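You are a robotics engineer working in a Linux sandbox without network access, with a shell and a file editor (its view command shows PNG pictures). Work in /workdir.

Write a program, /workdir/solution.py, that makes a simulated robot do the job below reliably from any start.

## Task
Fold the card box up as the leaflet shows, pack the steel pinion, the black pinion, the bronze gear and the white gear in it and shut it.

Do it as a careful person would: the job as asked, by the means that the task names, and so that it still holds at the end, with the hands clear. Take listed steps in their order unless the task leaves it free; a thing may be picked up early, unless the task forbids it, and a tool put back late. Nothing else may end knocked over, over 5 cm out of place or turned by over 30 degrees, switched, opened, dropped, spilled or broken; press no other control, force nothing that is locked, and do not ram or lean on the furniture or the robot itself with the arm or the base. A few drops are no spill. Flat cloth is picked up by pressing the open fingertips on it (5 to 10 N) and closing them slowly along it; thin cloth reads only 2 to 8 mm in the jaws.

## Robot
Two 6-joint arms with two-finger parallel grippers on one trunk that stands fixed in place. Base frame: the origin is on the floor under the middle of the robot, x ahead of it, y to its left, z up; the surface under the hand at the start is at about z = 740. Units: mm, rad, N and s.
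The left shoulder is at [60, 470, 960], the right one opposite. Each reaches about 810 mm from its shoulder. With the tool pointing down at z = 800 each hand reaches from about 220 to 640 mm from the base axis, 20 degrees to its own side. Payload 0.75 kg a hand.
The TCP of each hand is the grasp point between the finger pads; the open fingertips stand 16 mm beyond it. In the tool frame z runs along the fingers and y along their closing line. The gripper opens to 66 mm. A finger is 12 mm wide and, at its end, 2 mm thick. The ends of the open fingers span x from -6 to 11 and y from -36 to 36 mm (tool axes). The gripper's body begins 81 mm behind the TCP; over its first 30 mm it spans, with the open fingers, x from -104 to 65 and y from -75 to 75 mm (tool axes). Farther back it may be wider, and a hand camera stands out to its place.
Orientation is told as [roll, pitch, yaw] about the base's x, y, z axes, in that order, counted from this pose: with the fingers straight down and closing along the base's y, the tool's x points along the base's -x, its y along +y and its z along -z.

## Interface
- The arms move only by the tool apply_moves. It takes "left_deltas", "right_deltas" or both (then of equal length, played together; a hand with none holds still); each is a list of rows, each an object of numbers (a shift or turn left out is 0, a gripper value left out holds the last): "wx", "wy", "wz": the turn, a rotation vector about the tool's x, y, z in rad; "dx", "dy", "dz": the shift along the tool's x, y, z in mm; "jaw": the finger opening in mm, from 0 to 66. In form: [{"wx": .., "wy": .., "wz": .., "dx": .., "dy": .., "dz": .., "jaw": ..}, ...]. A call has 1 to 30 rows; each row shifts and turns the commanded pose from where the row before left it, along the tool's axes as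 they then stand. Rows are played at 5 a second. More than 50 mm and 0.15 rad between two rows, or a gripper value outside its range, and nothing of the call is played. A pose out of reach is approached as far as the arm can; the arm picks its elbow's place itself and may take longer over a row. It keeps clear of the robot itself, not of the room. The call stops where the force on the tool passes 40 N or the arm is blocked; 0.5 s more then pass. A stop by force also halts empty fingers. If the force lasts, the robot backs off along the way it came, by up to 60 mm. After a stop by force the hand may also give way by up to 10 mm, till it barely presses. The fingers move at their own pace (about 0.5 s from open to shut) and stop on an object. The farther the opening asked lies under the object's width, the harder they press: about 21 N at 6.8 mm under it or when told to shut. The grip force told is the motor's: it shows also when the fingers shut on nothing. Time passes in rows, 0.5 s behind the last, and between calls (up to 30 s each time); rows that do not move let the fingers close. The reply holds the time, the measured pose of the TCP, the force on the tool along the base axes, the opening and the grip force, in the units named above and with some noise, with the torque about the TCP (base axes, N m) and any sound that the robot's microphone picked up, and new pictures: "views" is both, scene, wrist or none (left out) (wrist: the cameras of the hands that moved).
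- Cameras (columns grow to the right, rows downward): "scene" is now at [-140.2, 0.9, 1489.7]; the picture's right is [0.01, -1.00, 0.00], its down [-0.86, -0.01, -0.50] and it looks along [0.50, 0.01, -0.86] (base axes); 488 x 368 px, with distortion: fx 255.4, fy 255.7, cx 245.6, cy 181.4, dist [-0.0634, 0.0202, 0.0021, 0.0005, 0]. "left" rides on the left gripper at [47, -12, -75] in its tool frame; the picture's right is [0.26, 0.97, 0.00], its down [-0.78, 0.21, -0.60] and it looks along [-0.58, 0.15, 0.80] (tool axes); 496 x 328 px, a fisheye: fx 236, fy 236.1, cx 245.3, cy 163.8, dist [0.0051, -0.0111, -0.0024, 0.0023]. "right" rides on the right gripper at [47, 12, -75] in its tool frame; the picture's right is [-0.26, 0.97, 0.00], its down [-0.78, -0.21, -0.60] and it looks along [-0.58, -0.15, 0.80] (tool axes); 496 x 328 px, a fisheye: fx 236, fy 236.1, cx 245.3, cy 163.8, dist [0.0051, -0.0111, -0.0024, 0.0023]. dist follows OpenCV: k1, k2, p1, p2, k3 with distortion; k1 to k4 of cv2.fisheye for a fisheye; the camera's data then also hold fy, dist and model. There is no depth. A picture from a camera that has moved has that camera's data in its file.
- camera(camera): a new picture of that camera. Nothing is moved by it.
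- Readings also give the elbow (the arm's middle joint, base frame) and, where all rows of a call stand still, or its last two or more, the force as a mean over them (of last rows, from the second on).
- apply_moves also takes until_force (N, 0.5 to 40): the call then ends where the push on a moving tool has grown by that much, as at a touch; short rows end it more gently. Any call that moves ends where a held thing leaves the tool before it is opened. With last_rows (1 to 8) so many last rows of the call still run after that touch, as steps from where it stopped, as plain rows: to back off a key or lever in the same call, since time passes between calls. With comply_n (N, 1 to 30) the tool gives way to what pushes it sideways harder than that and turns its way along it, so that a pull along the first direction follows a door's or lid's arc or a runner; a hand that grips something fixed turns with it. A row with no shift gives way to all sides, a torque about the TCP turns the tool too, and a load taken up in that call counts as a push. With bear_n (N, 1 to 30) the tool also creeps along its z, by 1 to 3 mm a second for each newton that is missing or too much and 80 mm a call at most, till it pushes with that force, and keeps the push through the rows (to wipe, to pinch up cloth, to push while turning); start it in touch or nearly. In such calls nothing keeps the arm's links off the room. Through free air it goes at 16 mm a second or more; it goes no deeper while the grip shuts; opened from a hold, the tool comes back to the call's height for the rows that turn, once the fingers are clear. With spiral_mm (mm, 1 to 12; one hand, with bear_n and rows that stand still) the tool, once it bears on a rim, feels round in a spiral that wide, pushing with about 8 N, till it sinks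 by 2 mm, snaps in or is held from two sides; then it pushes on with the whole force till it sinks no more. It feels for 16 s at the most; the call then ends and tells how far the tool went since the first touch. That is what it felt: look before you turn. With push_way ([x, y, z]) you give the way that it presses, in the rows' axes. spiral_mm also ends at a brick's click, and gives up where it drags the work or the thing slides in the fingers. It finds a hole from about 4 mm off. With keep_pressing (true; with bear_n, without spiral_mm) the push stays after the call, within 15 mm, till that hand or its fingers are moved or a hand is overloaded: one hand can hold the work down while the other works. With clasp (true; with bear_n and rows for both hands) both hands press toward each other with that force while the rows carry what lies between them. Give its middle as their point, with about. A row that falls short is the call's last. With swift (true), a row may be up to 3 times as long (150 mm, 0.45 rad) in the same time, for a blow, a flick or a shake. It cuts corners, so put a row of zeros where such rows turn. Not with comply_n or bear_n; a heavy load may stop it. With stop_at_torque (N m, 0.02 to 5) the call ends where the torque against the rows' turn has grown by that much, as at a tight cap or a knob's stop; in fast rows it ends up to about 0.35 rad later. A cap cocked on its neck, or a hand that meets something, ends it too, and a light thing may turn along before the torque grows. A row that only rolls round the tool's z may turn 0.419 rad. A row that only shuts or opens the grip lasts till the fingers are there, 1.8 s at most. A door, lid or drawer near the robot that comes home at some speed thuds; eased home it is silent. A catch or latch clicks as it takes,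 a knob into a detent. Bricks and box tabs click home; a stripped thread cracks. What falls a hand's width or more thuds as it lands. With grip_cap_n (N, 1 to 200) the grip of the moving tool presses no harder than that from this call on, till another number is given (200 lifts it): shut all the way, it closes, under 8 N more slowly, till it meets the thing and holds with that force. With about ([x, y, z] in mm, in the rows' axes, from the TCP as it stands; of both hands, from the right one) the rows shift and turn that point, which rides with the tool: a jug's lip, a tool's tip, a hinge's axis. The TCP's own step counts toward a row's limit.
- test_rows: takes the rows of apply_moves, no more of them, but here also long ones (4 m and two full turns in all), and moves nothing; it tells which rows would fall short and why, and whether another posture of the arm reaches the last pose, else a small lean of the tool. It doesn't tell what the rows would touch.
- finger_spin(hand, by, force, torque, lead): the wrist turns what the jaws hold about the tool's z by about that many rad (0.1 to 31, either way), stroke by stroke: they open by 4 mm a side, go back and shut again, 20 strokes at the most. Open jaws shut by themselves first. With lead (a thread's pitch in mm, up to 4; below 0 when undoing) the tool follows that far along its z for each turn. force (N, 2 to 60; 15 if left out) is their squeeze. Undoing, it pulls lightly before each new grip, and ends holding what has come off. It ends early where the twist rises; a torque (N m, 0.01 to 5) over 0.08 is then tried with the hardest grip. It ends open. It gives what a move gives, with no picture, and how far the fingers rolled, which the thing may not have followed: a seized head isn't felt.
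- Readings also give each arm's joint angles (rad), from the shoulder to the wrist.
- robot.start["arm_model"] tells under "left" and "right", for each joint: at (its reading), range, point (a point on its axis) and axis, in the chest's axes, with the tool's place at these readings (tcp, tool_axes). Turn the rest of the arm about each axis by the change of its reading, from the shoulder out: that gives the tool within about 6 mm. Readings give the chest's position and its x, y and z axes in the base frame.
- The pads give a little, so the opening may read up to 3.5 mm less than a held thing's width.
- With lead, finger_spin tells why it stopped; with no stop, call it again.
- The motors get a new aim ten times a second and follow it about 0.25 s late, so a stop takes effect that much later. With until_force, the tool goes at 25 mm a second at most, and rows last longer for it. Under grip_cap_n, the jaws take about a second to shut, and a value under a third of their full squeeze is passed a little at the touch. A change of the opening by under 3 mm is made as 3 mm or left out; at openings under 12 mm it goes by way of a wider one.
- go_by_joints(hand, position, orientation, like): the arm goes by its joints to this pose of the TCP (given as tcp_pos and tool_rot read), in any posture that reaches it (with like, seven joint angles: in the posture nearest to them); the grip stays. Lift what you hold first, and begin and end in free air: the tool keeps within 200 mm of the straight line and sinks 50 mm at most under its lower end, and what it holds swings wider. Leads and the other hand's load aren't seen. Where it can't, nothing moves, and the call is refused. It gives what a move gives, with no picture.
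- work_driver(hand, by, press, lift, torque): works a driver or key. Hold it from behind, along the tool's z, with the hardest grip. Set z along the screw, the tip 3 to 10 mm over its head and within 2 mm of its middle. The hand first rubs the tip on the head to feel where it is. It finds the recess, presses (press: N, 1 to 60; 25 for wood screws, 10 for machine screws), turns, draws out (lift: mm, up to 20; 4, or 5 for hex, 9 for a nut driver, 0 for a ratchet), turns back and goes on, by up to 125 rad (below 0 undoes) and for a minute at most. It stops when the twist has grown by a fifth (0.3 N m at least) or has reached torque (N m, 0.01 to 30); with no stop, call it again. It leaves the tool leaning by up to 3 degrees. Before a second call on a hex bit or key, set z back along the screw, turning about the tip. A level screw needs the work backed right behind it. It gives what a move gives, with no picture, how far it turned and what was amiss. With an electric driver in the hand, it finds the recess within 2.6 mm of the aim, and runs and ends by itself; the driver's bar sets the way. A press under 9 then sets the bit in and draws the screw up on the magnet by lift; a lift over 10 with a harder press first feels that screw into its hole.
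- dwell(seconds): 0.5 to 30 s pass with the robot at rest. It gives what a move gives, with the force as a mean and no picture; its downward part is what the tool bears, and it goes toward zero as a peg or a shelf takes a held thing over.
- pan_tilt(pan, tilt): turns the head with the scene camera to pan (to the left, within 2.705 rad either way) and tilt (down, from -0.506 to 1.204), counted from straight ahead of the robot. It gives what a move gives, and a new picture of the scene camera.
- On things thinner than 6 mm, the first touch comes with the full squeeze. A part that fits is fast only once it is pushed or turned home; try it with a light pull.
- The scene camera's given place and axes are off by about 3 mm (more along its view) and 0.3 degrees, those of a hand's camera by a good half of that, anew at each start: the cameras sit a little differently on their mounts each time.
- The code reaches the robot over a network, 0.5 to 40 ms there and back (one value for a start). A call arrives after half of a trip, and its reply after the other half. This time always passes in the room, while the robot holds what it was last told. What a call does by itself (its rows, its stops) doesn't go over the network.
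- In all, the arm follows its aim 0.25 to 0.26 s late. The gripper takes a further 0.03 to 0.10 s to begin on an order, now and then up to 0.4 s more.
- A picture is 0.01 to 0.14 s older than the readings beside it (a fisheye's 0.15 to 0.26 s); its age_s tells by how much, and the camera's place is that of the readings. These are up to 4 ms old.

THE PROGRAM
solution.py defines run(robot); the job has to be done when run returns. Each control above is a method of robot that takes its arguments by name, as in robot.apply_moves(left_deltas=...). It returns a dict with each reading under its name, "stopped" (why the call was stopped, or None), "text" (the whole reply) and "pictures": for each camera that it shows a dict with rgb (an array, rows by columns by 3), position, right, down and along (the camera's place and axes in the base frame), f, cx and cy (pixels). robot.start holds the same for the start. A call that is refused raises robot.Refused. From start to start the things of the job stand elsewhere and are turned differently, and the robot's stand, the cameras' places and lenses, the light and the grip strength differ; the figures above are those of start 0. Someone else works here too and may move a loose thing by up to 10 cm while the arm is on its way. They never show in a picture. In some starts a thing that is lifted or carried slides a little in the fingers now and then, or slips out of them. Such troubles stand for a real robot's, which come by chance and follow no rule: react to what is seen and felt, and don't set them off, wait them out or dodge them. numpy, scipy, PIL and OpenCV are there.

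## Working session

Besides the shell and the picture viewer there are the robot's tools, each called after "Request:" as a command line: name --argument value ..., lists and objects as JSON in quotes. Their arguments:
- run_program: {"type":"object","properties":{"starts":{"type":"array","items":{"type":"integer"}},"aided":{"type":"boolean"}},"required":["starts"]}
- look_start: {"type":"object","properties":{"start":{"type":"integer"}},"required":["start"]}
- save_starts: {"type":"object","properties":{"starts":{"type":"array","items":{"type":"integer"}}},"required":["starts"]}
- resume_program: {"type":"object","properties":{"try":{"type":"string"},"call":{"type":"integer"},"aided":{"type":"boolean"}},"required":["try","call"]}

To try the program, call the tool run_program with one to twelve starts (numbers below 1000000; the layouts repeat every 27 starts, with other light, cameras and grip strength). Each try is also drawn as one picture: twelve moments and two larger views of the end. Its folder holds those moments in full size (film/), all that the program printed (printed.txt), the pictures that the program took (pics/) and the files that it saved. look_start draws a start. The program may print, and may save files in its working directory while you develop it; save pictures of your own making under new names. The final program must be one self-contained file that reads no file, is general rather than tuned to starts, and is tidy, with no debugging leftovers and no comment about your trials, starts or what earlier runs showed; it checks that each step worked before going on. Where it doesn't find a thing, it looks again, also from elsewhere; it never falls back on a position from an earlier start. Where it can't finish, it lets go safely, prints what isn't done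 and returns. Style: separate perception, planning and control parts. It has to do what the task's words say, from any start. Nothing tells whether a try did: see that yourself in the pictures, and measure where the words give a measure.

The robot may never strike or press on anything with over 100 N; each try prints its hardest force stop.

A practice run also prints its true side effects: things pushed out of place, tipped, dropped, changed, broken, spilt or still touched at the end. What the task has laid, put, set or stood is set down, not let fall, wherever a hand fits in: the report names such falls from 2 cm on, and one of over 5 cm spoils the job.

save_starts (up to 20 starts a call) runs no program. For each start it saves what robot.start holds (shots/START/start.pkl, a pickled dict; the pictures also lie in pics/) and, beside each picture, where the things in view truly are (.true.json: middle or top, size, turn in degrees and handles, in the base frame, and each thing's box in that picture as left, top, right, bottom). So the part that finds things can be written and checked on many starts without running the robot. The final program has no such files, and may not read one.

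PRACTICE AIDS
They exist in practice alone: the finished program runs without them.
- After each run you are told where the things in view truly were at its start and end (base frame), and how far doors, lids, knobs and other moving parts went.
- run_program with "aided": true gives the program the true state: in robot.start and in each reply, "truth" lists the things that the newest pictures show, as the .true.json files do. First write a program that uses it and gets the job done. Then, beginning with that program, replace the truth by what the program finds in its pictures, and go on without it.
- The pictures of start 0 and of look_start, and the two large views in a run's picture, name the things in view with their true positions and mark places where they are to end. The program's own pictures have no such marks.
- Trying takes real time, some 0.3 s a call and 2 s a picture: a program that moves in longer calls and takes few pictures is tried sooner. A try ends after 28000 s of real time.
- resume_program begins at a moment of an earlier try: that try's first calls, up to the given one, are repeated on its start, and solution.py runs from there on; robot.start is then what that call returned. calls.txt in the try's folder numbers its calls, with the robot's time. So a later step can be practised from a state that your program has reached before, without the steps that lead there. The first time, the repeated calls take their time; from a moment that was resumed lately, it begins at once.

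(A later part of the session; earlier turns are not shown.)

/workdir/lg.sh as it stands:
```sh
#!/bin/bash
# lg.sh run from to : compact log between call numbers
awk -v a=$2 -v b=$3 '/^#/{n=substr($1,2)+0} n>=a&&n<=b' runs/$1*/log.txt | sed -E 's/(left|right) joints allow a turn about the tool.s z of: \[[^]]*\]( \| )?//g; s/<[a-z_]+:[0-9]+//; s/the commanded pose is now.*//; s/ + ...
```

Request:
run_program --starts '[0,5,11,20]' --aided true

```text
start 0: the program ran to its end; ended at 770 s after 400 calls; force stops 0; side effects: none; picture: runs/061_start0/film.png
truly, at the start (base frame, mm): card box middle [381.0, 28.0, 741.0], turned 0.0 degrees; steel pinion middle [606.0, 103.0, 749.0], turned -39.0 degrees; card box inside top [381.0, 29.0, 743.0], turned 0.0 degrees; black pinion middle [591.0, 231.0, 749.0], turned 88.0 degrees; bronze gear middle [583.0, 299.0, 749.0], turned -73.0 degrees; white gear middle [583.0, -101.0, 749.0], turned 9.0 degrees; card box front wall middle [380.0, -81.0, 741.0], turned to -0.0 degrees (shut 90.0, open 0.0); card box wall top middle [380.0, -110.0, 741.0], turned to -0.0 degrees (shut 90.0, open 0.0); card box inner wall middle [380.0, -140.0, 741.0], turned to -0.0 degrees (shut 90.0, open 0.0); card box left front ear middle [272.0, -79.0, 741.0], turned to -0.0 degrees (shut 90.0, open 0.0); card box left side middle [273.0, 29.0, 741.0], turned to -0.0 degrees (shut 90.0, open 0.0); card box right front ear middle [488.0, -81.0, 741.0], turned to -0.0 degrees (shut 90.0, open 0.0); card box lid middle [383.0, 239.0, 741.0], turned to 0.0 degrees (shut 90.0, open 0.0); card box back wall middle [382.0, 136.0, 741.0], turned to -0.0 degrees (shut 90.0, open 0.0); card box right side middle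 [489.0, 27.0, 741.0], turned to -0.0 degrees (shut 90.0, open 0.0); card box left lid wing middle [285.0, 243.0, 741.0], turned to 0.0 degrees (shut 90.0, open 0.0)
truly, at the end (base frame, mm): card box middle [383.0, 24.0, 742.0], turned 1.0 degrees; steel pinion middle [551.0, 424.0, 749.0], turned -42.0 degrees; card box inside top [382.0, 26.0, 743.0], turned 1.0 degrees; black pinion middle [493.0, 500.0, 749.0], turned 88.0 degrees; bronze gear middle [559.0, 491.0, 749.0], turned -73.0 degrees; white gear middle [564.0, -480.0, 749.0], turned 13.0 degrees; card box lid flap middle [377.0, 334.0, 742.0], turned to 0.2 degrees (shut 90.0, open 0.0); card box left lid wing middle [281.0, 237.0, 742.0], turned to 0.2 degrees (shut 90.0, open 0.0); card box lid middle [379.0, 236.0, 741.0], turned to 0.0 degrees (shut 90.0, open 0.0); card box right lid wing middle [476.0, 241.0, 742.0], turned to 0.2 degrees (shut 90.0, open 0.0); card box back wall middle [381.0, 133.0, 742.0], turned to -0.0 degrees (shut 90.0, open 0.0); card box left back ear middle [327.0, 103.0, 769.0], turned to 86.5 degrees (shut 90.0, open 0.0)
truly, parts that move: card box front wall turns from 90 (shut) to 0 (open) degrees: -0 at the start, -0.1 to 90.5 on the way, 42.9 at the end; card box wall top turns from 90 (shut) to 0 (open) degrees: -0 at the start, -0.3 to 97.1 on the way, 71.6 at the end; card box inner wall turns from 90 (shut) to 0 (open) degrees: -0 at the start, -0 to 66.4 on the way, 46.7 at the end; card box left front ear turns from 90 (shut) to 0 (open) degrees: -0 at the start, -27.1 to 147.5 on the way, 86.9 at the end; card box left side turns from 90 (shut) to 0 (open) degrees: -0 at the start, -0 to 146.2 on the way, 87.1 at the end; card box right front ear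 turns from 90 (shut) to 0 (open) degrees: -0 at the start, -48 to 145.7 on the way, 86.6 at the end; card box lid turns from 90 (shut) to 0 (open) degrees: 0 at the start, -0.1 to 0.1 on the way, 0 at the end; card box back wall turns from 90 (shut) to 0 (open) degrees: -0 at the start, -0.1 to 0.3 on the way, -0 at the end
setting the gears aside: stopped in row 8 (left hand): the held thing left the tool; the commanded pose is now the measured one
stopped at pressing the tabs home
calls 400 pics 50 t 770 real 1220 {'the gears aside': 5, 'the tabs home': 4}

start 5: the program ran to its end; ended at 765 s after 388 calls; force stops 0; side effects: none; picture: runs/061_start5/film.png
truly, at the start (base frame, mm): card box middle [311.0, -100.0, 741.0], turned -23.0 degrees; steel pinion middle [533.0, 129.0, 749.0], turned 155.0 degrees; card box inside top [312.0, -99.0, 743.0], turned -23.0 degrees; black pinion middle [576.0, -1.0, 749.0], turned -48.0 degrees; bronze gear middle [578.0, -96.0, 749.0], turned 164.0 degrees; white gear middle [574.0, -184.0, 749.0], turned -124.0 degrees; card box right front ear middle [368.0, -242.0, 741.0], turned to -0.0 degrees (shut 90.0, open 0.0); card box left lid wing middle [306.0, 135.0, 741.0], turned to 0.0 degrees (shut 90.0, open 0.0); card box lid middle [394.0, 94.0, 741.0], turned to 0.0 degrees (shut 90.0, open 0.0); card box right side middle [411.0, -143.0, 741.0], turned to -0.0 degrees (shut 90.0, open 0.0); card box front wall middle [269.0, -200.0, 741.0], turned to -0.0 degrees (shut 90.0, open 0.0); card box wall top middle [257.0, -227.0, 741.0], turned to -0.0 degrees (shut 90.0, open 0.0); card box left back ear middle [254.0, 41.0, 741.0], turned to 0.0 degrees (shut 90.0, open 0.0);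 card box back wall middle [354.0, -1.0, 741.0], turned to -0.0 degrees (shut 90.0, open 0.0); card box inner wall middle [245.0, -255.0, 741.0], turned to -0.0 degrees (shut 90.0, open 0.0); card box lid flap middle [433.0, 184.0, 741.0], turned to 0.0 degrees (shut 90.0, open 0.0)
truly, at the end (base frame, mm): card box middle [380.0, 38.0, 741.0], turned 2.0 degrees; steel pinion middle [556.0, 486.0, 749.0], turned 155.0 degrees; card box inside top [380.0, 40.0, 743.0], turned 2.0 degrees; black pinion middle [512.0, 445.0, 749.0], turned -49.0 degrees; bronze gear middle [481.0, -492.0, 749.0], turned 165.0 degrees; white gear middle [552.0, -488.0, 749.0], turned -125.0 degrees; card box lid flap middle [371.0, 348.0, 742.0], turned to 0.2 degrees (shut 90.0, open 0.0); card box left lid wing middle [276.0, 250.0, 742.0], turned to 0.2 degrees (shut 90.0, open 0.0); card box lid middle [374.0, 250.0, 741.0], turned to 0.0 degrees (shut 90.0, open 0.0); card box right lid wing middle [471.0, 256.0, 742.0], turned to 0.2 degrees (shut 90.0, open 0.0); card box back wall middle [377.0, 147.0, 741.0], turned to -0.0 degrees (shut 90.0, open 0.0); card box left back ear middle [323.0, 117.0, 771.0], turned to 86.5 degrees (shut 90.0, open 0.0)
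truly, parts that move: card box right front ear turns from 90 (shut) to 0 (open) degrees: -0 at the start, -60.8 to 146.7 on the way, 87.6 at the end; card box left lid wing turns from 90 (shut) to 0 (open) degrees: 0 at the start, 0 to 0.3 on the way, 0.2 at the end; card box lid turns from 90 (shut) to 0 (open) degrees: 0 at the start, -0.2 to 0.1 on the way, 0 at the end; card box right side turns from 90 (shut) to 0 (open) degrees: -0 at the start, -0 to 155.5 on the way, 90.6 at the end; card box front wall turns from 90 (shut) to 0 (open) degrees: -0 at the start, -0.1 to 90.5 on the way, 48.7 at the end; card box wall top turns from 90 (shut) to 0 (open) degrees: -0 at the start, -0.4 to 97.6 on the way, 67.7 at the end; card box left back ear turns from 90 (shut) to 0 (open) degrees: 0 at the start, -18.3 to 146.9 on the way, 86.5 at the end; card box back wall turns from 90 (shut) to 0 (open) degrees: -0 at the start, -0.1 to 0.3 on the way, -0 at the end
stopped at pressing the tabs home
calls 388 pics 49 t 765 real 1210 {'the gears aside': 4, 'the tabs home': 4}

start 11: the program ran to its end; ended at 764 s after 392 calls; force stops 1, the hardest at 40 N; side effects: none; picture: runs/061_start11/film.png
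truly, at the start (base frame, mm): card box middle [342.0, -103.0, 741.0], turned 9.0 degrees; steel pinion middle [508.0, 215.0, 749.0], turned -77.0 degrees; card box inside top [342.0, -101.0, 743.0], turned 9.0 degrees; black pinion middle [473.0, 148.0, 749.0], turned -107.0 degrees; bronze gear middle [500.0, -1.0, 749.0], turned -25.0 degrees; white gear middle [521.0, -77.0, 749.0], turned 4.0 degrees; card box lid middle [308.0, 105.0, 741.0], turned to 0.0 degrees (shut 90.0, open 0.0); card box lid flap middle [291.0, 202.0, 741.0], turned to 0.0 degrees (shut 90.0, open 0.0); card box right lid wing middle [403.0, 125.0, 741.0], turned to 0.0 degrees (shut 90.0, open 0.0); card box left side middle [235.0, -121.0, 741.0], turned to -0.0 degrees (shut 90.0, open 0.0); card box left lid wing middle [211.0, 93.0, 741.0], turned to 0.0 degrees (shut 90.0, open 0.0); card box back wall middle [324.0, 4.0, 741.0], turned to -0.0 degrees (shut 90.0, open 0.0); card box left back ear middle [218.0, -15.0, 741.0], turned to 0.0 degrees (shut 90.0, open 0.0); card box right back ear middle [431.0, 21.0, 741.0], turned to 0.0 degrees (shut 90.0, open 0.0); card box left front ear middle [253.0, -227.0, 741.0], turned to -0.0 degrees (shut 90.0, open 0.0); card box front wall middle [360.0, -210.0, 741.0], turned to -0.0 degrees (shut 90.0, open 0.0)
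truly, at the end (base frame, mm): card box middle [385.0, 5.0, 742.0], turned 1.0 degrees; steel pinion middle [562.0, 483.0, 749.0], turned -74.0 degrees; card box inside top [385.0, 6.0, 743.0], turned 1.0 degrees; black pinion middle [504.0, 481.0, 749.0], turned -107.0 degrees; bronze gear middle [532.0, 432.0, 749.0], turned -26.0 degrees; white gear middle [562.0, -500.0, 749.0], turned 5.0 degrees; card box lid flap middle [379.0, 314.0, 742.0], turned to 0.2 degrees (shut 90.0, open 0.0); card box left lid wing middle [283.0, 217.0, 742.0], turned to 0.2 degrees (shut 90.0, open 0.0); card box lid middle [381.0, 216.0, 741.0], turned to 0.0 degrees (shut 90.0, open 0.0); card box right lid wing middle [478.0, 221.0, 742.0], turned to 0.2 degrees (shut 90.0, open 0.0); card box wall top middle [388.0, -119.0, 779.0], turned to 16.5 degrees (shut 90.0, open 0.0); card box inner wall middle [388.0, -107.0, 804.0], turned to 64.6 degrees (shut 90.0, open 0.0)
truly, parts that move: card box lid turns from 90 (shut) to 0 (open) degrees: 0 at the start, -0.2 to 0.1 on the way, 0 at the end; card box lid flap turns from 90 (shut) to 0 (open) degrees: 0 at the start, 0 to 0.3 on the way, 0.2 at the end; card box right lid wing turns from 90 (shut) to 0 (open) degrees: 0 at the start, 0 to 0.3 on the way, 0.2 at the end; card box left side turns from 90 (shut) to 0 (open) degrees: -0 at the start, -0 to 134.5 on the way, 79.8 at the end; card box left lid wing turns from 90 (shut) to 0 (open) degrees: 0 at the start, 0 to 0.2 on the way, 0.2 at the end; card box back wall turns from 90 (shut) to 0 (open) degrees: -0 at the start, -0.4 to 0.4 on the way, -0 at the end; card box left back ear turns from 90 (shut) to 0 (open) degrees: 0 at the start, -0.5 to 147.1 on the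 way, 83.8 at the end; card box right back ear turns from 90 (shut) to 0 (open) degrees: 0 at the start, -30.9 to 146 on the way, 85.8 at the end
rolling the inner wall over: stopped in row 2 (right hand): the force on the tool passed its limit at 40 N (the readings are from after the stop); the commanded pose is now the measured one
stopped at pressing the tabs home
calls 392 pics 49 t 764 real 1206 {'the gears aside': 4, 'the tabs home': 4}

start 20: the program ran to its end; ended at 773 s after 405 calls; force stops 0; side effects: none; picture: runs/061_start20/film.png
truly, at the start (base frame, mm): card box middle [339.0, -81.0, 741.0], turned 1.0 degrees; steel pinion middle [497.0, 198.0, 749.0], turned 14.0 degrees; card box inside top [339.0, -79.0, 743.0], turned 1.0 degrees; black pinion middle [498.0, 93.0, 749.0], turned -64.0 degrees; bronze gear middle [505.0, -22.0, 749.0], turned -8.0 degrees; white gear middle [534.0, -116.0, 749.0], turned -58.0 degrees; card box lid flap middle [334.0, 229.0, 741.0], turned to 0.0 degrees (shut 90.0, open 0.0); card box lid middle [336.0, 131.0, 741.0], turned to 0.0 degrees (shut 90.0, open 0.0); card box right lid wing middle [433.0, 136.0, 741.0], turned to 0.0 degrees (shut 90.0, open 0.0); card box left lid wing middle [238.0, 132.0, 741.0], turned to 0.0 degrees (shut 90.0, open 0.0); card box front wall middle [341.0, -189.0, 741.0], turned to -0.0 degrees (shut 90.0, open 0.0); card box back wall middle [337.0, 28.0, 741.0], turned to -0.0 degrees (shut 90.0, open 0.0); card box wall top middle [341.0, -219.0, 741.0], turned to -0.0 degrees (shut 90.0, open 0.0); card box right back ear middle [445.0, 29.0, 741.0], turned to 0.0 degrees (shut 90.0, open 0.0); card box left side middle [231.0, -82.0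, 741.0], turned to -0.0 degrees (shut 90.0, open 0.0); card box right side middle [447.0, -79.0, 741.0], turned to -0.0 degrees (shut 90.0, open 0.0)
truly, at the end (base frame, mm): card box middle [381.0, 38.0, 741.0], turned 1.0 degrees; steel pinion middle [558.0, 488.0, 749.0], turned 14.0 degrees; card box inside top [381.0, 39.0, 743.0], turned 1.0 degrees; black pinion middle [551.0, 431.0, 749.0], turned -60.0 degrees; bronze gear middle [549.0, -426.0, 749.0], turned -6.0 degrees; white gear middle [564.0, -495.0, 749.0], turned -58.0 degrees; card box lid flap middle [376.0, 347.0, 742.0], turned to 0.1 degrees (shut 90.0, open 0.0); card box left lid wing middle [280.0, 251.0, 742.0], turned to 0.2 degrees (shut 90.0, open 0.0); card box lid middle [377.0, 249.0, 741.0], turned to -0.0 degrees (shut 90.0, open 0.0); card box right lid wing middle [475.0, 254.0, 742.0], turned to 0.1 degrees (shut 90.0, open 0.0); card box back wall middle [379.0, 146.0, 741.0], turned to 0.0 degrees (shut 90.0, open 0.0); card box left back ear middle [326.0, 117.0, 770.0], turned to 86.4 degrees (shut 90.0, open 0.0)
truly, parts that move: card box lid flap turns from 90 (shut) to 0 (open) degrees: 0 at the start, 0 to 0.2 on the way, 0.1 at the end; card box lid turns from 90 (shut) to 0 (open) degrees: 0 at the start, -0.3 to 0.1 on the way, -0 at the end; card box right lid wing turns from 90 (shut) to 0 (open) degrees: 0 at the start, 0 to 0.2 on the way, 0.1 at the end; card box left lid wing turns from 90 (shut) to 0 (open) degrees: 0 at the start, 0 to 0.2 on the way, 0.2 at the end; card box front wall turns from 90 (shut) to 0 (open) degrees: -0 at the start, -0.2 to 90.5 on the way, 48.1 at the end; card box back wall turns from 90 (shut) to 0 (open) degrees: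 -0 at the start, -0.6 to 0.4 on the way, 0 at the end; card box wall top turns from 90 (shut) to 0 (open) degrees: -0 at the start, -0.5 to 97 on the way, 62.9 at the end; card box right back ear turns from 90 (shut) to 0 (open) degrees: 0 at the start, -41.4 to 145.2 on the way, 85.3 at the end
stopped at pressing the tabs home
calls 405 pics 48 t 773 real 1240 {'the gears aside': 4, 'the tabs home': 4}
```

```bash
cd /workdir; for s in 0 5 11 20; do echo "=== $s"; grep -n "^==\|LOOK\|felt\|!!" runs/061_start$s/log.txt | cut -c1-200 | tail -42 | head -34; done
```

```text
=== 0
52:== 50 t84 folding the near side up
53:== 50 t84 setting the gears aside
72:   LOOK (379,25,-0.7) err(0.0,-0.0,-0.0)  
73:== 68 t112 setting the gears aside
90:   LOOK (379,25,-0.7) err(-0.0,-0.0,-0.0)  
91:== 84 t135 setting the gears aside
108:   LOOK (379,25,-0.7) err(0.0,0.0,-0.0)  
109:== 100 t160 setting the gears aside
120:!!  stopped in row 8 (left hand): the held thing left the tool; the commanded pose is now the measured one
126:   LOOK (379,25,-0.6) err(0.0,-0.0,0.0)  
127:== 115 t182 setting the gears aside
143:   LOOK (379,25,-0.7) err(0.0,-0.0,-0.0)  
153:   LOOK (406,43,-0.0) err(-0.3,0.1,0.6)  
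182:      felt 144
184:      felt 147
186:      felt 149
198:   LOOK (405,47,1.7) err(-0.8,0.0,0.4) nS=85 nB=-12 nF=-12 
199:== 180 t304 folding the far side up
209:   LOOK (359,-72,-0.1) err(-0.2,0.2,0.6) Rim=1 nS=86 nW=1 nB=-12 nF=-12 
235:      felt 142
237:      felt 145
239:      felt 147
241:      felt 150
253:   LOOK (360,-72,-1.0) err(0.4,0.2,0.6) Fl=1 fS=88 fB=-24 fF=-24 nS=84 nW=2 nB=-12 nF=-12 
254:== 228 t404 folding the front ears in
264:   LOOK (374,-46,0.1) err(-0.2,-0.3,0.8) fS=89 fB=-25 fF=-24 nS=86 nB=-12 nF=-12 
298:   LOOK (374,-46,-0.2) err(-0.0,0.7,0.5) In=1 Fl=1 fS=88 fB=-24 fF=81[-5] nS=85 nB=-13 nF=85 
299:== 270 t505 folding the back ears in
309:   LOOK (376,37,0.0) err(-0.8,0.5,0.7) Fr=1 fS=87 fB=-24 fF=85 nS=87 nB=-12 nF=87 
343:   LOOK (374,38,-0.5) err(-0.1,0.6,0.2) Fr=1 In=1 fS=87 fB=85 fF=85 nS=86 nB=85 nF=87 
344:== 312 t606 raising the front wall
384:   LOOK (375,32,-0.1) err(-0.9,0.1,0.6) Fr=49 Rim=7[+5?] In=11[-4] fS=86 fB=85 fF=85 nS=87 nB=87 nF=86 
385:== 351 t672 rolling the inner wall over
403:   LOOK (373,29,-0.7) err(-0.4,0.5,-0.0) Fr=51 Rim=37[-19?] In=75[+39?] fS=89 fB=86 fF=86 nS=87 nW=1 nB=87 nF=86 
=== 5
51:   LOOK (316,-98,-23.3) gauge(43,26,2) err(0.0,0.0,0.0)  
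52:== 50 t82 folding the near side up
53:== 50 t82 setting the gears aside
68:   LOOK (316,-98,-23.3) err(0.0,-0.0,-0.0)  
69:== 64 t107 setting the gears aside
87:   LOOK (316,-98,-23.3) err(0.1,0.1,-0.0)  
88:== 81 t132 setting the gears aside
105:   LOOK (316,-98,-23.3) err(0.1,0.1,-0.0)  
106:== 97 t156 setting the gears aside
124:   LOOK (316,-98,-23.3) err(0.1,0.1,-0.0)  
134:   LOOK (407,38,-3.8) err(0.5,-0.6,-0.1)  
144:   LOOK (409,45,-0.7) err(0.9,-0.8,0.1)  
172:      felt 145
174:      felt 149
186:   LOOK (408,54,4.5) err(0.7,-0.2,0.2) nS=83 nW=1 nB=-7 nF=-6 
187:== 171 t304 folding the far side up
197:   LOOK (361,-71,0.6) err(0.3,-0.1,-0.6) nS=84 nW=1 nB=-6 nF=-6 
223:      felt 141
225:      felt 145
227:      felt 146
229:      felt 151
241:   LOOK (362,-67,-1.2) err(0.0,-0.1,-0.4) Fl=1 fS=90 fB=-34 fF=-33 nS=82 nW=1 nB=-6 nF=-6 
242:== 219 t402 folding the front ears in
252:   LOOK (375,-46,-0.2) err(-0.8,-0.6,-0.5) fS=90 fB=-33 fF=-33 nS=83 nB=-6 nF=-6 
288:   LOOK (377,-45,-0.3) err(0.5,-0.7,-0.6) Rim=-1 fS=89 fW=-1 fB=-33 fF=83[-4] nS=83 nB=-6 nF=84 
289:== 263 t504 folding the back ears in
299:   LOOK (378,40,0.4) err(0.4,-0.8,-0.9) fS=89 fW=1 fB=-33 fF=86 nS=84 nB=-6 nF=87 
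333:   LOOK (377,41,-0.0) err(-0.4,-0.5,-0.3) Fr=1 In=1 fS=88 fB=85 fF=86 nS=83 nW=1 nB=85 nF=87 
334:== 305 t606 raising the front wall
370:   LOOK (378,40,0.7) err(0.7,-0.4,-0.5) Fr=47[-4?] Rim=11[+10?] In=11[-6] fS=88 fW=1 fB=87 fF=86 nS=84 nB=87 nF=86 
371:== 340 t668 rolling the inner wall over
389:   LOOK (379,38,0.3) err(0.1,0.0,0.1) Fr=49 Rim=63[+8?] In=89[+50?] fS=88 fW=1 fB=86 fF=86 nS=84 nB=87 nF=86 
390:== 357 t708 pressing the tabs home
401:   LOOK (380,7,0.5) err(0.4,-31.9,-0.8) Fr=87[+38?] Rim=84[+18?] In=96[+42?] fS=88 fB=86 fF=84[-3?] nS=84[-5?] nW=1 nB=86 nF=85[-6?] 
=== 11
51:   LOOK (343,-99,9.5) gauge(6,40,3) err(0.0,0.0,0.0)  
52:== 50 t83 folding the near side up
53:== 50 t83 setting the gears aside
68:   LOOK (343,-99,9.6) err(0.0,0.0,0.0)  
69:== 64 t108 setting the gears aside
85:   LOOK (343,-99,9.6) err(0.1,0.1,0.0)  
86:== 79 t130 setting the gears aside
101:   LOOK (343,-99,9.6) err(0.1,-0.0,0.0)  
102:== 93 t153 setting the gears aside
118:   LOOK (343,-99,9.5) err(0.2,0.1,0.0)  
128:   LOOK (402,33,3.4) err(0.4,-0.5,0.1)  
138:   LOOK (409,42,0.9) err(0.8,-0.5,-0.4) Fl=1 
169:      felt 150
181:   LOOK (416,50,7.8) err(0.8,-0.3,-0.5) Fl=1 fW=1 nS=78 nW=1 nB=-1 
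182:== 167 t300 folding the far side up
192:   LOOK (361,-73,0.7) err(0.8,0.3,-0.6) nS=79 nF=-1 
219:      felt 143
221:      felt 146
223:      felt 148
235:   LOOK (363,-74,-0.4) err(0.3,0.3,0.3) Fl=2 fS=86 fW=1 fB=-16 fF=-15 nS=77 nW=2 nF=-1 
236:== 215 t398 folding the front ears in
246:   LOOK (376,-48,-0.1) err(0.3,-0.5,-0.4) fS=86 fB=-15 fF=-15 nS=78 nF=-1 
280:   LOOK (375,-48,0.2) err(-0.4,-0.3,-0.1) Rim=-1 fS=86 fB=-15 fF=83 nS=78 nF=83[-4] 
281:== 257 t500 folding the back ears in
291:   LOOK (378,37,0.1) err(0.0,-0.4,-0.2) fS=86 fB=-15 fF=85 nS=80 nF=87 
329:   LOOK (377,37,0.1) err(0.6,0.1,-0.2) Fl=1 fS=86 fW=1 fB=86 fF=85 nS=79 nW=1 nB=85 nF=87 
330:== 303 t606 raising the front wall
371:   LOOK (378,32,0.4) err(0.5,0.1,0.1) Fr=49 Rim=7[+6?] In=12[-5] Fl=1 fS=85 fB=86 fF=85 nS=80 nB=87 nF=86 
372:== 343 t672 rolling the inner wall over
382:!!  stopped in row 2 (right hand): the force on the tool passed its limit at 40 N (the readings are from after the stop); the commanded pose is now the measured one
390:   LOOK (375,14,-1.7) err(0.4,0.7,-0.1) Fr=52[-37?] Rim=-12[-29] In=94[-18?] fS=86 fB=86 fF=86[-4?] nS=80[-6?] nB=87 nF=86 
391:== 359 t707 pressing the tabs home
403:   LOOK (378,14,-1.3) err(0.7,0.3,-0.6) Fr=92[+57?] Rim=84[+67] In=96[+30] fS=87 fB=86 fF=86 nS=80[-8?] nB=87 nF=86[-6?] 
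404:== 370 t726 pressing the tabs home
=== 20
51:   LOOK (338,-80,1.0) gauge(-7,14,-0) err(0.0,-0.0,0.0)  
52:== 50 t84 folding the near side up
53:== 50 t84 setting the gears aside
72:   LOOK (338,-80,1.0) err(0.0,0.0,0.0)  
73:== 68 t112 setting the gears aside
91:   LOOK (338,-80,1.0) err(0.1,-0.0,0.0)  
92:== 85 t138 setting the gears aside
113:   LOOK (338,-80,1.0) err(0.0,-0.0,0.0)  
114:== 105 t166 setting the gears aside
134:   LOOK (338,-80,1.0) err(0.2,-0.0,0.0)  
144:   LOOK (403,38,1.9) err(-0.6,0.1,-0.1)  
174:      felt 146
176:      felt 149
188:   LOOK (404,41,3.6) err(-0.6,-0.6,-0.4) nS=84 nB=-11 nF=-12 
189:== 174 t295 folding the far side up
199:   LOOK (360,-73,-0.3) err(-0.6,0.1,-0.3) Rim=1 fS=1 nS=86 nW=1 nB=-10 nF=-10 
229:      felt 144
231:      felt 147
233:      felt 149
245:   LOOK (358,-73,-2.5) err(-0.1,-0.5,0.5) Fl=1 fS=88 fB=-23 fF=-21 nS=83 nW=1 nB=-11 nF=-10 
246:== 225 t397 folding the front ears in
256:   LOOK (376,-48,-0.4) err(-0.8,-0.1,-0.4) Fl=1 fS=87 fB=-21 fF=-21 nS=85 nB=-10 nF=-10 
292:   LOOK (376,-48,-0.4) err(-0.7,-0.4,-0.4) In=1 Fl=1 fS=88 fB=-21 fF=82[-5] nS=84 nW=1 nB=-11 nF=84 
293:== 269 t500 folding the back ears in
303:   LOOK (378,41,0.1) err(-0.2,-0.2,0.1) Rim=-1 Fl=1 fS=88 fB=-21 fF=86 nS=86 nB=-10 nF=87 
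338:   LOOK (379,41,0.4) err(-0.2,-0.4,0.4) Fr=1 In=1 fS=87 fB=86 fF=86 nS=85 nB=85 nF=87 
339:== 312 t604 raising the front wall
378:   LOOK (380,40,1.5) err(-0.2,0.4,0.5) Fr=47[-3?] Rim=10[+8?] In=9[-5?] fS=87 fB=86 fF=86 nS=86 nB=87 nF=87 
379:== 350 t669 rolling the inner wall over
397:   LOOK (379,37,0.5) err(-0.4,0.5,0.5) Fr=48 Rim=62[+7?] In=94[+48?] fS=88 fB=86 fF=86 nS=86 nB=87 nF=87 
398:== 367 t710 pressing the tabs home
411:   LOOK (381,6,1.0) err(0.9,-31.9,0.0) Fr=87[+39?] Rim=84[+22?] In=96[+44?] fS=88 fB=86 fF=85 nS=86 nW=1 nB=86 nF=86 
412:== 379 t730 pressing the tabs home
426:   LOOK (383,4,1.5) err(0.8,-35.9,0.5) Fr=89[+42?] Rim=84[+22?] In=96[+42?] fS=88 fB=86 fF=86 nS=86 nW=1 nB=86 nF=86 
```

```bash
cd /workdir; ./lg.sh 061_start0 351 368; ./lg.sh 061_start5 340 358;  ./lg.sh 061_start20 350 368; ./lg.sh 061_start11 343 360; echo; ./lg.sh 061_start11 150 168; echo; grep -n "rolling" runs/058_start0/log.txt
```

```text
   LOOK (375,32,-0.1) err(-0.9,0.1,0.6) Fr=49 Rim=7[+5?] In=11[-4] fS=86 fB=85 fF=85 nS=87 nB=87 nF=86
== 351 t672 rolling the inner wall over
#352 hold:1078  L(-3,21,14) e(-2,0,-2) F(0,2,4) j0
#353 hold:1080  L(-4,21,5) e(-3,0,-2) F(-3,1,8) j0
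#354 hold:1081  L(-4,21,5) e(0,0,-1) F(4,-4,21) j0
#355 roll_front:1356  R(-2,-188,41) e(-2,-2,-1) F(-8,-6,3) j66
#356 roll_front:1357  R(-1,-78,12) e(0,-1,-0) F(-9,-9,6) j66 Fr=88 Rim=97 In=47 fS=90 nS=90 fF=90 nF=90
#357 roll_front:1366  L(-4,21,5) e(-1,1,-1) F(6,-9,22) j0 R(-1,-89,12) e(-1,-1,2) F(-10,-8,2) j66 In=60
#358 roll_front:1366  L(-4,22,5) e(-1,1,-1) F(2,-10,22) j0 R(-1,-93,18) e(-1,2,2) F(-9,-4,0) j66 In=64
#359 roll_front:1366  L(-4,21,5) e(-1,1,-1) F(1,-13,22) j0 R(-2,-95,23) e(-2,7,3) F(-8,5,-2) j66
#360 roll_front:1366  L(-3,23,5) e(-1,0,-1) F(1,-13,22) j0 R(-1,-96,24) e(-4,10,4) F(13,35,-6) j66 box(375,33,-1,0) Rim=95 In=66
#361 roll_front:1366  L(-3,23,5) e(-2,1,-1) F(1,-10,21) j0 R(-1,-97,24) e(-4,10,7) F(-3,12,13) j66
#362 roll_front:1367  L(-4,24,5) e(-2,0,-0) F(-5,6,8) j0 R(2,-75,13) e(-1,-1,-1) F(11,11,-4) j66 Rim=87 In=53
#363 roll_front:1369  R(2,-79,106) e(-1,-1,-3) F(10,10,-4) j66 Fr=51 Rim=56 In=36 nS=87 fF=87 nF=87
#364 let_go:1091  R(1,-79,106) e(-1,-2,-3) F(9,10,-5) j66
#365 let_go:1093  R(-63,-550,169) e(-1,0,-1) F(9,-2,-2) j66
#366 let_go:1091  L(-1,21,9) e(1,-4,3) F(2,0,-5) j0 box(375,31,-1,0)
#367 let_go:1093  L(-79,490,170) e(0,-1,0) F(11,3,1) j66
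   LOOK (373,29,-0.7) err(-0.4,0.5,-0.0) Fr=51 Rim=37[-19?] In=75[+39?] fS=89 fB=86 fF=86 nS=87 nW=1 nB=87 nF=86
== 368 t712 pressing the tabs home
   LOOK (378,40,0.7) err(0.7,-0.4,-0.5) Fr=47[-4?] Rim=11[+10?] In=11[-6] fS=88 fW=1 fB=87 fF=86 nS=84 nB=87 nF=86
== 340 t668 rolling the inner wall over
#341 hold:1078  L(-2,23,12) e(-2,3,-4) F(-2,3,3) j0
#342 hold:1080  L(-2,23,6) e(-2,2,-1) F(0,2,13) j0 box(375,36,1,0)
#343 hold:1081  L(-2,23,6) e(0,0,-0) F(3,-3,23) j0
#344 roll_front:1356  R(-2,-187,39) e(-1,-2,-3) F(-8,-7,4) j66
#345 roll_front:1357  R(0,-77,9) e(1,0,-3) F(-10,-11,5) j66 Fr=90 Rim=98 In=46 nS=90 fF=90 nF=91
#346 roll_front:1366  L(-2,24,6) e(0,0,-0) F(1,-7,25) j0 R(1,-87,11) e(2,0,1) F(-11,-10,2) j66 In=57 nF=90
#347 roll_front:1366  L(-2,24,6) e(0,0,-0) F(0,-10,23) j0 R(0,-93,16) e(1,1,-0) F(-11,-5,0) j66 In=64
#348 roll_front:1366  L(-2,24,6) e(0,0,-0) F(5,-19,23) j0 R(0,-95,20) e(1,7,0) F(-8,4,-3) j66 Rim=96
#349 roll_front:1366  L(-2,24,6) e(-1,0,-0) F(5,-18,22) j0 R(0,-96,21) e(-1,11,1) F(14,34,-5) j66 Rim=92 In=69
#350 roll_front:1366  L(-2,24,6) e(-1,0,-0) F(3,-14,20) j0 R(0,-98,22) e(-1,9,5) F(8,23,17) j66 Rim=88 In=75
#351 roll_front:1367  L(-2,24,6) e(-1,0,0) F(-2,2,5) j0 R(-1,-74,12) e(-1,1,-2) F(11,12,-3) j66 Fr=87 Rim=82 In=56
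#352 roll_front:1369  R(3,-78,106) e(3,1,-3) F(11,11,-2) j66 Fr=52 Rim=55 In=40 nS=85 fF=87 nF=87
#353 let_go:1091  R(2,-78,106) e(2,1,-3) F(10,12,-4) j66
#354 let_go:1093  R(-88,-556,168) e(-4,1,-2) F(10,-1,-1) j66
#355 let_go:1091  L(0,21,9) e(2,-3,3) F(-4,3,-3) j0
#356 let_go:1093  L(-76,484,171) e(0,1,1) F(8,1,-2) j66
   LOOK (379,38,0.3) err(0.1,0.0,0.1) Fr=49 Rim=63[+8?] In=89[+50?] fS=88 fW=1 fB=86 fF=86 nS=84 nB=87 nF=86
== 357 t708 pressing the tabs home
#358 seat_tabs:1374  R(-1,-77,65) e(-2,1,-1) F(-4,-7,4) j20 Fr=49 Rim=67 In=47
   LOOK (380,40,1.5) err(-0.2,0.4,0.5) Fr=47[-3?] Rim=10[+8?] In=9[-5?] fS=87 fB=86 fF=86 nS=86 nB=87 nF=87
== 350 t669 rolling the inner wall over
#351 hold:1078  L(-1,21,18) e(-1,1,2) F(2,-1,4) j0
#352 hold:1080  L(-2,23,5) e(-2,3,-2) F(2,-1,7) j0
#353 hold:1081  L(-2,22,5) e(0,0,-0) F(10,-9,23) j0
#354 roll_front:1356  R(1,-190,38) e(2,-3,-3) F(-8,-6,3) j66
#355 roll_front:1357  R(1,-80,8) e(1,-2,-3) F(-10,-11,5) j66 Fr=88 Rim=97 In=49 nS=90 fF=90 nF=90
#356 roll_front:1366  L(-2,23,5) e(-1,1,-0) F(0,-4,24) j0 R(2,-91,8) e(2,-3,-3) F(-11,-10,2) j66 In=63
#357 roll_front:1366  L(-2,23,5) e(-1,1,-0) F(1,-8,23) j0 R(1,-94,15) e(0,3,-1) F(-10,-3,1) j66
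#358 roll_front:1366  L(-2,23,5) e(-1,0,0) F(4,-16,22) j0 R(1,-96,19) e(-1,7,-1) F(-9,5,-2) j66 Rim=93 In=69
#359 roll_front:1366  L(-2,24,5) e(-2,0,0) F(4,-16,22) j0 R(1,-100,20) e(-3,8,1) F(14,33,-5) j66 box(379,37,1,0) Rim=81 In=86
#360 roll_front:1366  L(-2,25,5) e(-2,1,-0) F(-2,-8,19) j0 R(2,-101,20) e(-2,7,4) F(6,22,16) j66
#361 roll_front:1367  L(-2,25,5) e(-1,0,0) F(1,0,7) j0 R(2,-76,10) e(0,-1,-4) F(11,12,-4) j66 Fr=87 Rim=78 In=64
#362 roll_front:1369  R(1,-81,102) e(-1,-3,-7) F(11,11,-3) j66 box(379,36,1,0) Fr=51 Rim=55 In=47 nS=86 fF=87 nF=87
#363 let_go:1091  R(1,-82,102) e(-1,-4,-7) F(10,11,-5) j66
#364 let_go:1093  R(-83,-556,171) e(1,1,1) F(9,-1,-2) j66
#365 let_go:1091  L(-1,24,6) e(1,-1,1) F(-1,1,-6) j0
#366 let_go:1093  L(-80,483,170) e(-1,0,-0) F(10,0,0) j66
   LOOK (379,37,0.5) err(-0.4,0.5,0.5) Fr=48 Rim=62[+7?] In=94[+48?] fS=88 fB=86 fF=86 nS=86 nB=87 nF=87
== 367 t710 pressing the tabs home
#368 seat_tabs:1374  R(-1,-82,62) e(-1,-4,-4) F(-1,0,4) j20 Fr=50 Rim=62 In=52
   LOOK (378,32,0.4) err(0.5,0.1,0.1) Fr=49 Rim=7[+6?] In=12[-5] Fl=1 fS=85 fB=86 fF=85 nS=80 nB=87 nF=86
== 343 t672 rolling the inner wall over
#344 hold:1078  L(-4,23,9) e(-4,4,-7) F(-3,3,5) j0
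#345 hold:1080  L(-3,24,5) e(-3,3,-2) F(-7,9,17) j0 box(379,27,0,0)
#346 hold:1081  L(-3,24,5) e(0,0,-0) F(2,-1,26) j0
#347 roll_front:1356  R(-3,-186,40) e(-2,-1,-2) F(-9,-7,4) j66
#348 roll_front:1357  R(8,-70,34) e(9,6,23) F(-10,-14,21) j66 Fr=91 Rim=20 In=96 fS=85 nS=81 fF=97 nF=92
#349 roll_front:1366  L(-3,24,5) e(0,0,-0) F(4,-8,27) j0 R(8,-76,30) e(8,10,19) F(-4,-2,12) j66 Fr=89 Rim=25 In=104 fF=90 nF=89
#350 roll_front:1366  L(-3,24,5) e(-1,0,-0) F(6,-16,27) j0 R(5,-83,29) e(5,11,13) F(-3,4,5) j66 Rim=28 In=109 nS=84
#351 roll_front:1366  L(-4,24,5) e(-1,-1,-0) F(5,-19,28) j0 R(4,-90,29) e(2,11,9) F(-3,9,2) j66 Rim=33 In=114
#352 roll_front:1366  L(-3,25,6) e(-2,-2,0) F(2,-1,4) j0 R(5,-93,28) e(0,12,9) F(-3,-2,1) j66 box(376,24,-1,0) Rim=38 nS=86 stopped in row 2 (right hand): the force on the tool passed its li
!!  stopped in row 2 (right hand): the force on the tool passed its limit at 40 N (the readings are from after the stop);
#353 let_go:1091  L(-3,25,6) e(0,0,0) F(-4,3,0) j0
#354 let_go:1093  L(-85,494,172) e(0,-1,2) F(10,1,-1) j66 box(376,20,-1,0) Rim=32 nB=84
#355 let_go:1091  R(5,-88,30) e(0,1,1) F(2,2,-0) j66
#356 let_go:1093  R(-58,-535,172) e(1,1,2) F(9,0,-2) j66 box(375,9,-2,0) Rim=17
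#357 let_go:1095 go_by_joints
#358 let_go:1095 go_by_joints
   LOOK (375,14,-1.7) err(0.4,0.7,-0.1) Fr=52[-37?] Rim=-12[-29] In=94[-18?] fS=86 fB=86 fF=86[-4?] nS=80[-6?] nB=87 nF=86
== 359 t707 pressing the tabs home
#360 seat_tabs:1374  R(-3,-80,65) e(-3,-2,-1) F(-3,-5,4) j20 Fr=40 Rim=22 In=93 nS=80 fF=86 nF=87

#150 pry:1245 dwell L(-6,18,6) e(-1,2,-0) F(8,0,15) j0 R(-99,-10,28) e(-1,-2,-6) F(-15,-1,-1) j66 box(403,40,2,0) nS=24
#151 pry:1249  L(-7,18,6) e(0,1,-0) F(-3,1,9) j0 R(-112,-10,23) e(-1,-2,-5) F(8,15,-6) j66 box(405,40,3,0) nS=9
#152 set_down:1215  R(-110,-29,22) e(-2,-3,-2) F(1,1,5) j66
#153 set_down:1215  R(-108,-25,24) e(0,1,1) F(-6,-14,3) j66
#154 set_down:1216  R(-110,-30,8) e(-1,-4,-6) F(2,3,3) j66
#155 fold_side:1275  L(-7,18,6) e(0,1,-0) F(13,-6,22) j0 R(-95,-32,29) e(3,-4,-6) F(-14,-6,-6) j66 nS=32
#156 fold_side:1279  L(-10,17,6) e(8,4,0) F(2,1,8) j0 R(-49,-39,26) e(3,-2,-2) F(-10,-11,8) j26 box(417,47,8,0) nS=134
      felt 150
#157 fold_side:1287  L(-10,17,6) e(8,4,-0) F(8,-3,15) j0 R(-49,-39,26) e(0,0,-0) F(-5,-3,3) j27
#158 fold_side:1287 dwell L(-10,17,6) e(8,4,0) F(8,-2,15) j0 R(-49,-39,26) e(0,0,-0) F(-5,0,3) j27
#159 fold_side:1289  R(-86,-31,90) e(1,-2,-3) F(-1,-2,-5) j50 nS=79
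#160 let_go:1091  R(-86,-30,91) e(1,-1,-2) F(1,-1,-7) j50
#161 let_go:1093  R(-196,-549,167) e(-1,1,-3) F(-10,3,-3) j66
#162 let_go:1091  L(-13,13,9) e(4,-1,3) F(1,0,-3) j0
#163 let_go:1093  L(-45,482,169) e(1,1,-1) F(11,1,0) j66 box(415,46,8,0)
#165 inspect:1049  L(-69,46,186) e(0,0,-1) F(-15,16,-4) j66
#166 inspect:1049 pic left
#167 inspect:1050  L(-45,480,170) e(0,-1,0) F(10,1,1) j66
   LOOK (416,50,7.8) err(0.8,-0.3,-0.5) Fl=1 fW=1 nS=78 nW=1 nB=-1
== 167 t300 folding the far side up
#168 drag:1116  L(-2,200,13) e(-2,0,-3) F(4,-1,4) j0 R(0,-138,14) e(0,-2,-2) F(3,2,4) j0

351:== 324 t657 rolling the inner wall over
```

```bash
cd /workdir; ./lg.sh 058_start0 324 352; grep -n "def roll_front" -A26 bak/src_057/e_job.py; ls runs | tail -40 | tr '\n' ' '
```

```text
   LOOK (374,34,1.0) err(-0.8,0.5,0.6) Fr=49 Rim=8[+7?] In=13[-6] fS=85 fW=-1 fB=86 fF=87 nS=86 nW=1 nB=87 nF=87
== 324 t657 rolling the inner wall over
#325 hold:1067  L(-4,22,15) e(-3,2,-1) F(-1,1,4) j0
#326 hold:1069  L(-4,23,5) e(-3,3,-2) F(0,1,9) j0
#327 hold:1070  L(-4,23,5) e(0,0,-1) F(5,-5,25) j0
#328 roll_front:1335  R(1,-188,44) e(0,-2,0) F(-8,-6,4) j66
#329 roll_front:1336  R(-1,-82,8) e(-1,-4,-3) F(-3,-5,9) j66 Fr=89 Rim=97 In=54 fS=90 nS=90 nF=90
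#330 roll_front:1346  L(-4,23,5) e(-1,1,-1) F(4,-10,22) j0 R(3,-91,10) e(3,-5,-0) F(-12,-5,1) j66 In=64
#331 roll_front:1346  L(-4,23,5) e(-1,1,-0) F(7,-19,21) j0 R(4,-97,15) e(4,-6,3) F(-12,2,1) j66 Rim=83 In=83
#332 roll_front:1346  L(-4,24,5) e(0,2,-1) F(1,-14,23) j0 R(6,-106,17) e(5,-12,3) F(-14,2,3) j66 Rim=69 In=109 fF=90
#333 roll_front:1346  L(-5,24,6) e(-1,1,0) F(0,-1,3) j0 R(6,-107,17) e(5,-8,2) F(-4,-3,-1) j66 Rim=75 In=105 stopped in row 2 (right hand): the force on the tool passed its limit at 40 N (th
!!  the move was stopped: stopped in row 2 (right hand): the force on the tool passed its limit at 40 N (the readings are from after the stop);
#334 let_go:1080  L(-5,24,6) e(0,0,0) F(0,-2,1) j0
#335 let_go:1082  L(-70,487,172) e(0,0,2) F(10,2,1) j66 In=102
#336 let_go:1080  R(6,-106,17) e(0,0,0) F(-2,-3,-1) j66
#337 let_go:1082  R(-74,-548,174) e(1,2,4) F(9,0,-2) j66 box(374,34,1,0)
   LOOK (372,28,0.5) err(-0.4,-2.7,0.2) Fr=90 Rim=69[-8?] In=95[-7?] Fl=2 fS=89 fB=86 fF=85[-4?] nS=85[-5?] nW=1 nB=87 nF=85[-4?]
== 338 t690 pressing the tabs home
#339 seat_tabs:1354  R(2,-78,75) e(2,3,9) F(-1,-3,3) j20 Rim=77
#340 seat_tabs:1354  R(-1,-80,66) e(-1,1,-0) F(-3,-3,3) j20
#341 seat_tabs:1355  R(-1,-80,60) e(-1,1,-0) F(0,0,6) j20 Rim=80 In=99
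#342 seat_tabs:1357  R(-1,-80,59) e(0,0,-0) F(3,5,14) j19  heard: click, click
#343 seat_tabs:1357  R(-1,-80,58) e(0,0,-1) F(-5,-7,15) j20 Rim=91 In=88
#344 seat_tabs:1357  R(-1,-80,58) e(0,0,-2) F(-8,-9,18) j20 Rim=95 In=84
#345 seat_tabs:1357  R(-1,-80,58) e(0,0,-2) F(-4,-4,23) j19
#346 let_go:1080  R(0,-78,63) e(1,2,3) F(9,12,-4) j20
#347 let_go:1082  R(-76,-550,175) e(0,0,5) F(0,0,-6) j66
   LOOK (372,28,0.5) err(-0.4,-3.2,0.1) Fr=90 Rim=84[-10?] In=96[+12?] Fl=2 fS=89 fB=86 fF=85[-5?] nS=85[-5?] nW=2 nB=87 nF=86[-4?]
== 348 t709 raising the back wall
#349 raise_back:1365  R(3,-73,43) e(2,5,13) F(2,2,4) j40
#350 raise_back:1365  R(-1,-79,29) e(-1,-1,-1) F(3,3,3) j40
#351 raise_back:1366  R(-1,-79,28) e(-1,-2,-2) F(-6,-6,4) j9 In=86
#352 raise_back:1378  R(0,-79,29) e(0,-1,-1) F(12,14,-5) j9 box(363,17,0,0)
367:    def roll_front(self):
368-        """Roll the inner wall over the ears with one finger and draw it against them."""
369-        rig, box = self.rig, self.box
370-        self.unsure = {"front": 90, "rim": 72, "inner": 105}
371-        front, bend = box.angles["front"], box.angles["rim"] + box.angles["inner"]
372-
373-        def fingers(*poses):
374-            return [roll_finger(box, *pose) for pose in poses]
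375-
376-        self.hold("left", 20, leaning("left", 26), 27)
377-        rig.go({"right": fingers((front, bend, 90, 22, 0, 0, 15), (front, bend, 28, 22, 0, 0, 15))}, 200)
378-        rig.play({"right": fingers(
379-            (front + 7, bend + 8, 28, 22, 0), (70, bend + 13, 28, 22, 3), (88, bend + 17, 28, 24, 5),
380-            (92, max(48, bend + 20), 28, 26, 8), (92, max(62, bend + 22), 28, 26, 8), (88, 76, 28, 26, 8), (84, 90, 28, 24, 8),
381-            (83, 104, 28, 22, 8), (85, 118, 28, 20, 9, 2), (88, 132, 28, 16, 9, 4), (90, 142, 32, 16, 8, 5),
382-            (90, 144, 38, 16, 6, 5), (90, 144, 49, 10, 5, 5))}, 50, rest=1)
383-        rig.arms["right"].resync()
384-        _, y, z = self.tip("right", EY)
385-        for drawn, force, lift in ((4, 12, 2), (8, 20, 4), (12, 26, 4), (17, 28, 4), (22, 28, 4), (24, 28, 0)):
386-            finger = at(box, (0, y - drawn, z), attitude(0, -5, max(-3, 8 - drawn)), EY, OPEN, (0, -force, lift))
387-            brace = box.pose[:3, :3] @ (0, min(force - 8, 15), -27)
388-            rig.play({"right": [finger], "left": [Step(push=brace)]}, 50, rest=1)
389-        rig.play({"right": fingers((90, 180, 44, -3, 0), (90, 160, 44, 5, 0), (90, 140, 44, 16, 0)),
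390-                  "left": [Step(push=-20 * EZ)]}, 30, rest=1)
391-        rig.play({"right": [at(box, point, attitude(0, -5, 20), EY, OPEN) for point in ((0, -30, 70), (0, -50, 120))]})
392-
393-    def seat_tabs(self):
036_start0 037_start0 038_start0 039_start0 040_start0 041_start0 042_start0 043_start0 044_start0 045_start0 046_start0 047_start0 048_start0 049_start0 050_start0 051_start0 052_start0 053_start0 054_start0 054_start13 054_start17 054_start2 055_start0 056_start0 056_start11 056_start5 057_start0 057_start11 057_start20 057_start5 058_start0 058_start11 058_start20 058_start5 059_start20 060_start20 061_start0 061_start11 061_start20 061_start5 
```

```bash
cd /workdir; ls runs/061_start0 runs/061_start0/film; cat dev/e5.py | head -50; cat dev/x1.py
```

```text
runs/061_start0:
calls.txt
film
film.png
joints.pkl
log.txt
look_050.pkl
look_068.pkl
look_084.pkl
look_100.pkl
look_115.pkl
look_130.pkl
look_139.pkl
look_180.pkl
look_189.pkl
look_228.pkl
look_237.pkl
look_270.pkl
look_279.pkl
look_312.pkl
look_351.pkl
look_368.pkl
look_378.pkl
look_388.pkl
look_400.pkl
pics
printed.txt
solution.py
state_050.pkl
state_068.pkl
state_084.pkl
state_100.pkl
state_115.pkl
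state_180.pkl
state_228.pkl
state_270.pkl
state_312.pkl
state_351.pkl
state_368.pkl
state_378.pkl
state_388.pkl
state_400.pkl

runs/061_start0/film:
00_0s.png
01_41s.png
02_84s.png
03_127s.png
04_181s.png
05_264s.png
06_362s.png
07_447s.png
08_527s.png
09_630s.png
10_712s.png
11_770s.png
def script(F):
    rig=F.rig
    box=F.box
    def fingers(front, bend, radius, lean, force, drag=0, back=0.0):
        wall = box.folded({"front": front, "rim": min(90,bend *0.58), "inner": bend-min(90,bend *0.58)}).panel_frames()["inner"]
        point = apply(wall, (0, -141.4 - radius, -back))
        return at(box, point, attitude(0, -5, lean), EY, OPEN, force * wall[:3, 2] - drag*wall[:3,1])
    r=28
    rig.go({"right": [fingers(45, 15, 90, 22, 0, 0,15), fingers(45, 15, r, 22, 0, 0,15)], 'left':[Step(push=-27*EZ)]})
    for poses in (((52, 23, r, 22, 0), (70, 28, r, 22, 3), (88, 32, r, 24, 5), (92, 48, r, 26, 8), (92, 62, r, 26, 8),
                   (88, 76, r, 26, 8), (84, 90, r, 24, 8), (83, 104, r, 22, 8), (85, 118, r, 20, 9,2), (88, 132, r, 16, 9,4)),
                  ((90, 142, r+4, 16, 8,5), (90, 144, 38, 16, 6,5),(90, 144, 49, 10, 5,5))):
        rig.play({"right": [fingers(*pose) for pose in poses]}, 50, rest=1)
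        F.note("rolled", "right", EY)
    F.mark('low')
    rig.arms['right'].resync()
    y,z=F.tip('right',EY)[1:]
    for dy,f,up in ((4,12,2),(8,20,4),(12,26,4),(17,28,4),(22,28,4),(24,28,0)):
        rig.play({'right':[at(box,(0,y-dy,z),attitude(0,-5,max(-3,8-dy)),EY,OPEN,-f*EY+up*EZ)],'left':[Step(push=box.pose[:3,:3]@(min(f-8,15)*EY-27*EZ))]},50,rest=1); F.note('push',"right", EY)
    F.mark('pushed')
    rig.play({"right": [fingers(90,180,44,-3,0),fingers(90,160,44,5,0),fingers(90,140,44,16,0)],'left':[Step(push=-20*EZ)]}, 30, rest=1); F.note('back','right',EY)
    rig.play({"right": [at(box,(0,-30,70),attitude(0,-5,20),EY,OPEN),at(box,(0,-50,120),attitude(0,-5,20),EY,OPEN)]})
    F.look(); F.mark('rolled')
USE_TRUTH=True
def script(job):
    rig=job.rig; job.look()
    def tour():
        for h in HANDS:
            s=side_of(h)
            for p,r in (((400,150*s,900),attitude(0)),((350,0,880),attitude(90*s,0,-26*s)),((500,300*s,860),attitude(0,12))):
                rig.go({h:[tip_pose(p,r)]},200)
            rig.go({h:[home(h)]},300)
    tour()
    for h in HANDS: rig.anchor(h); job.spy.log(rig.reply['text'][:700].replace('\n',' | '))
    tour()
```

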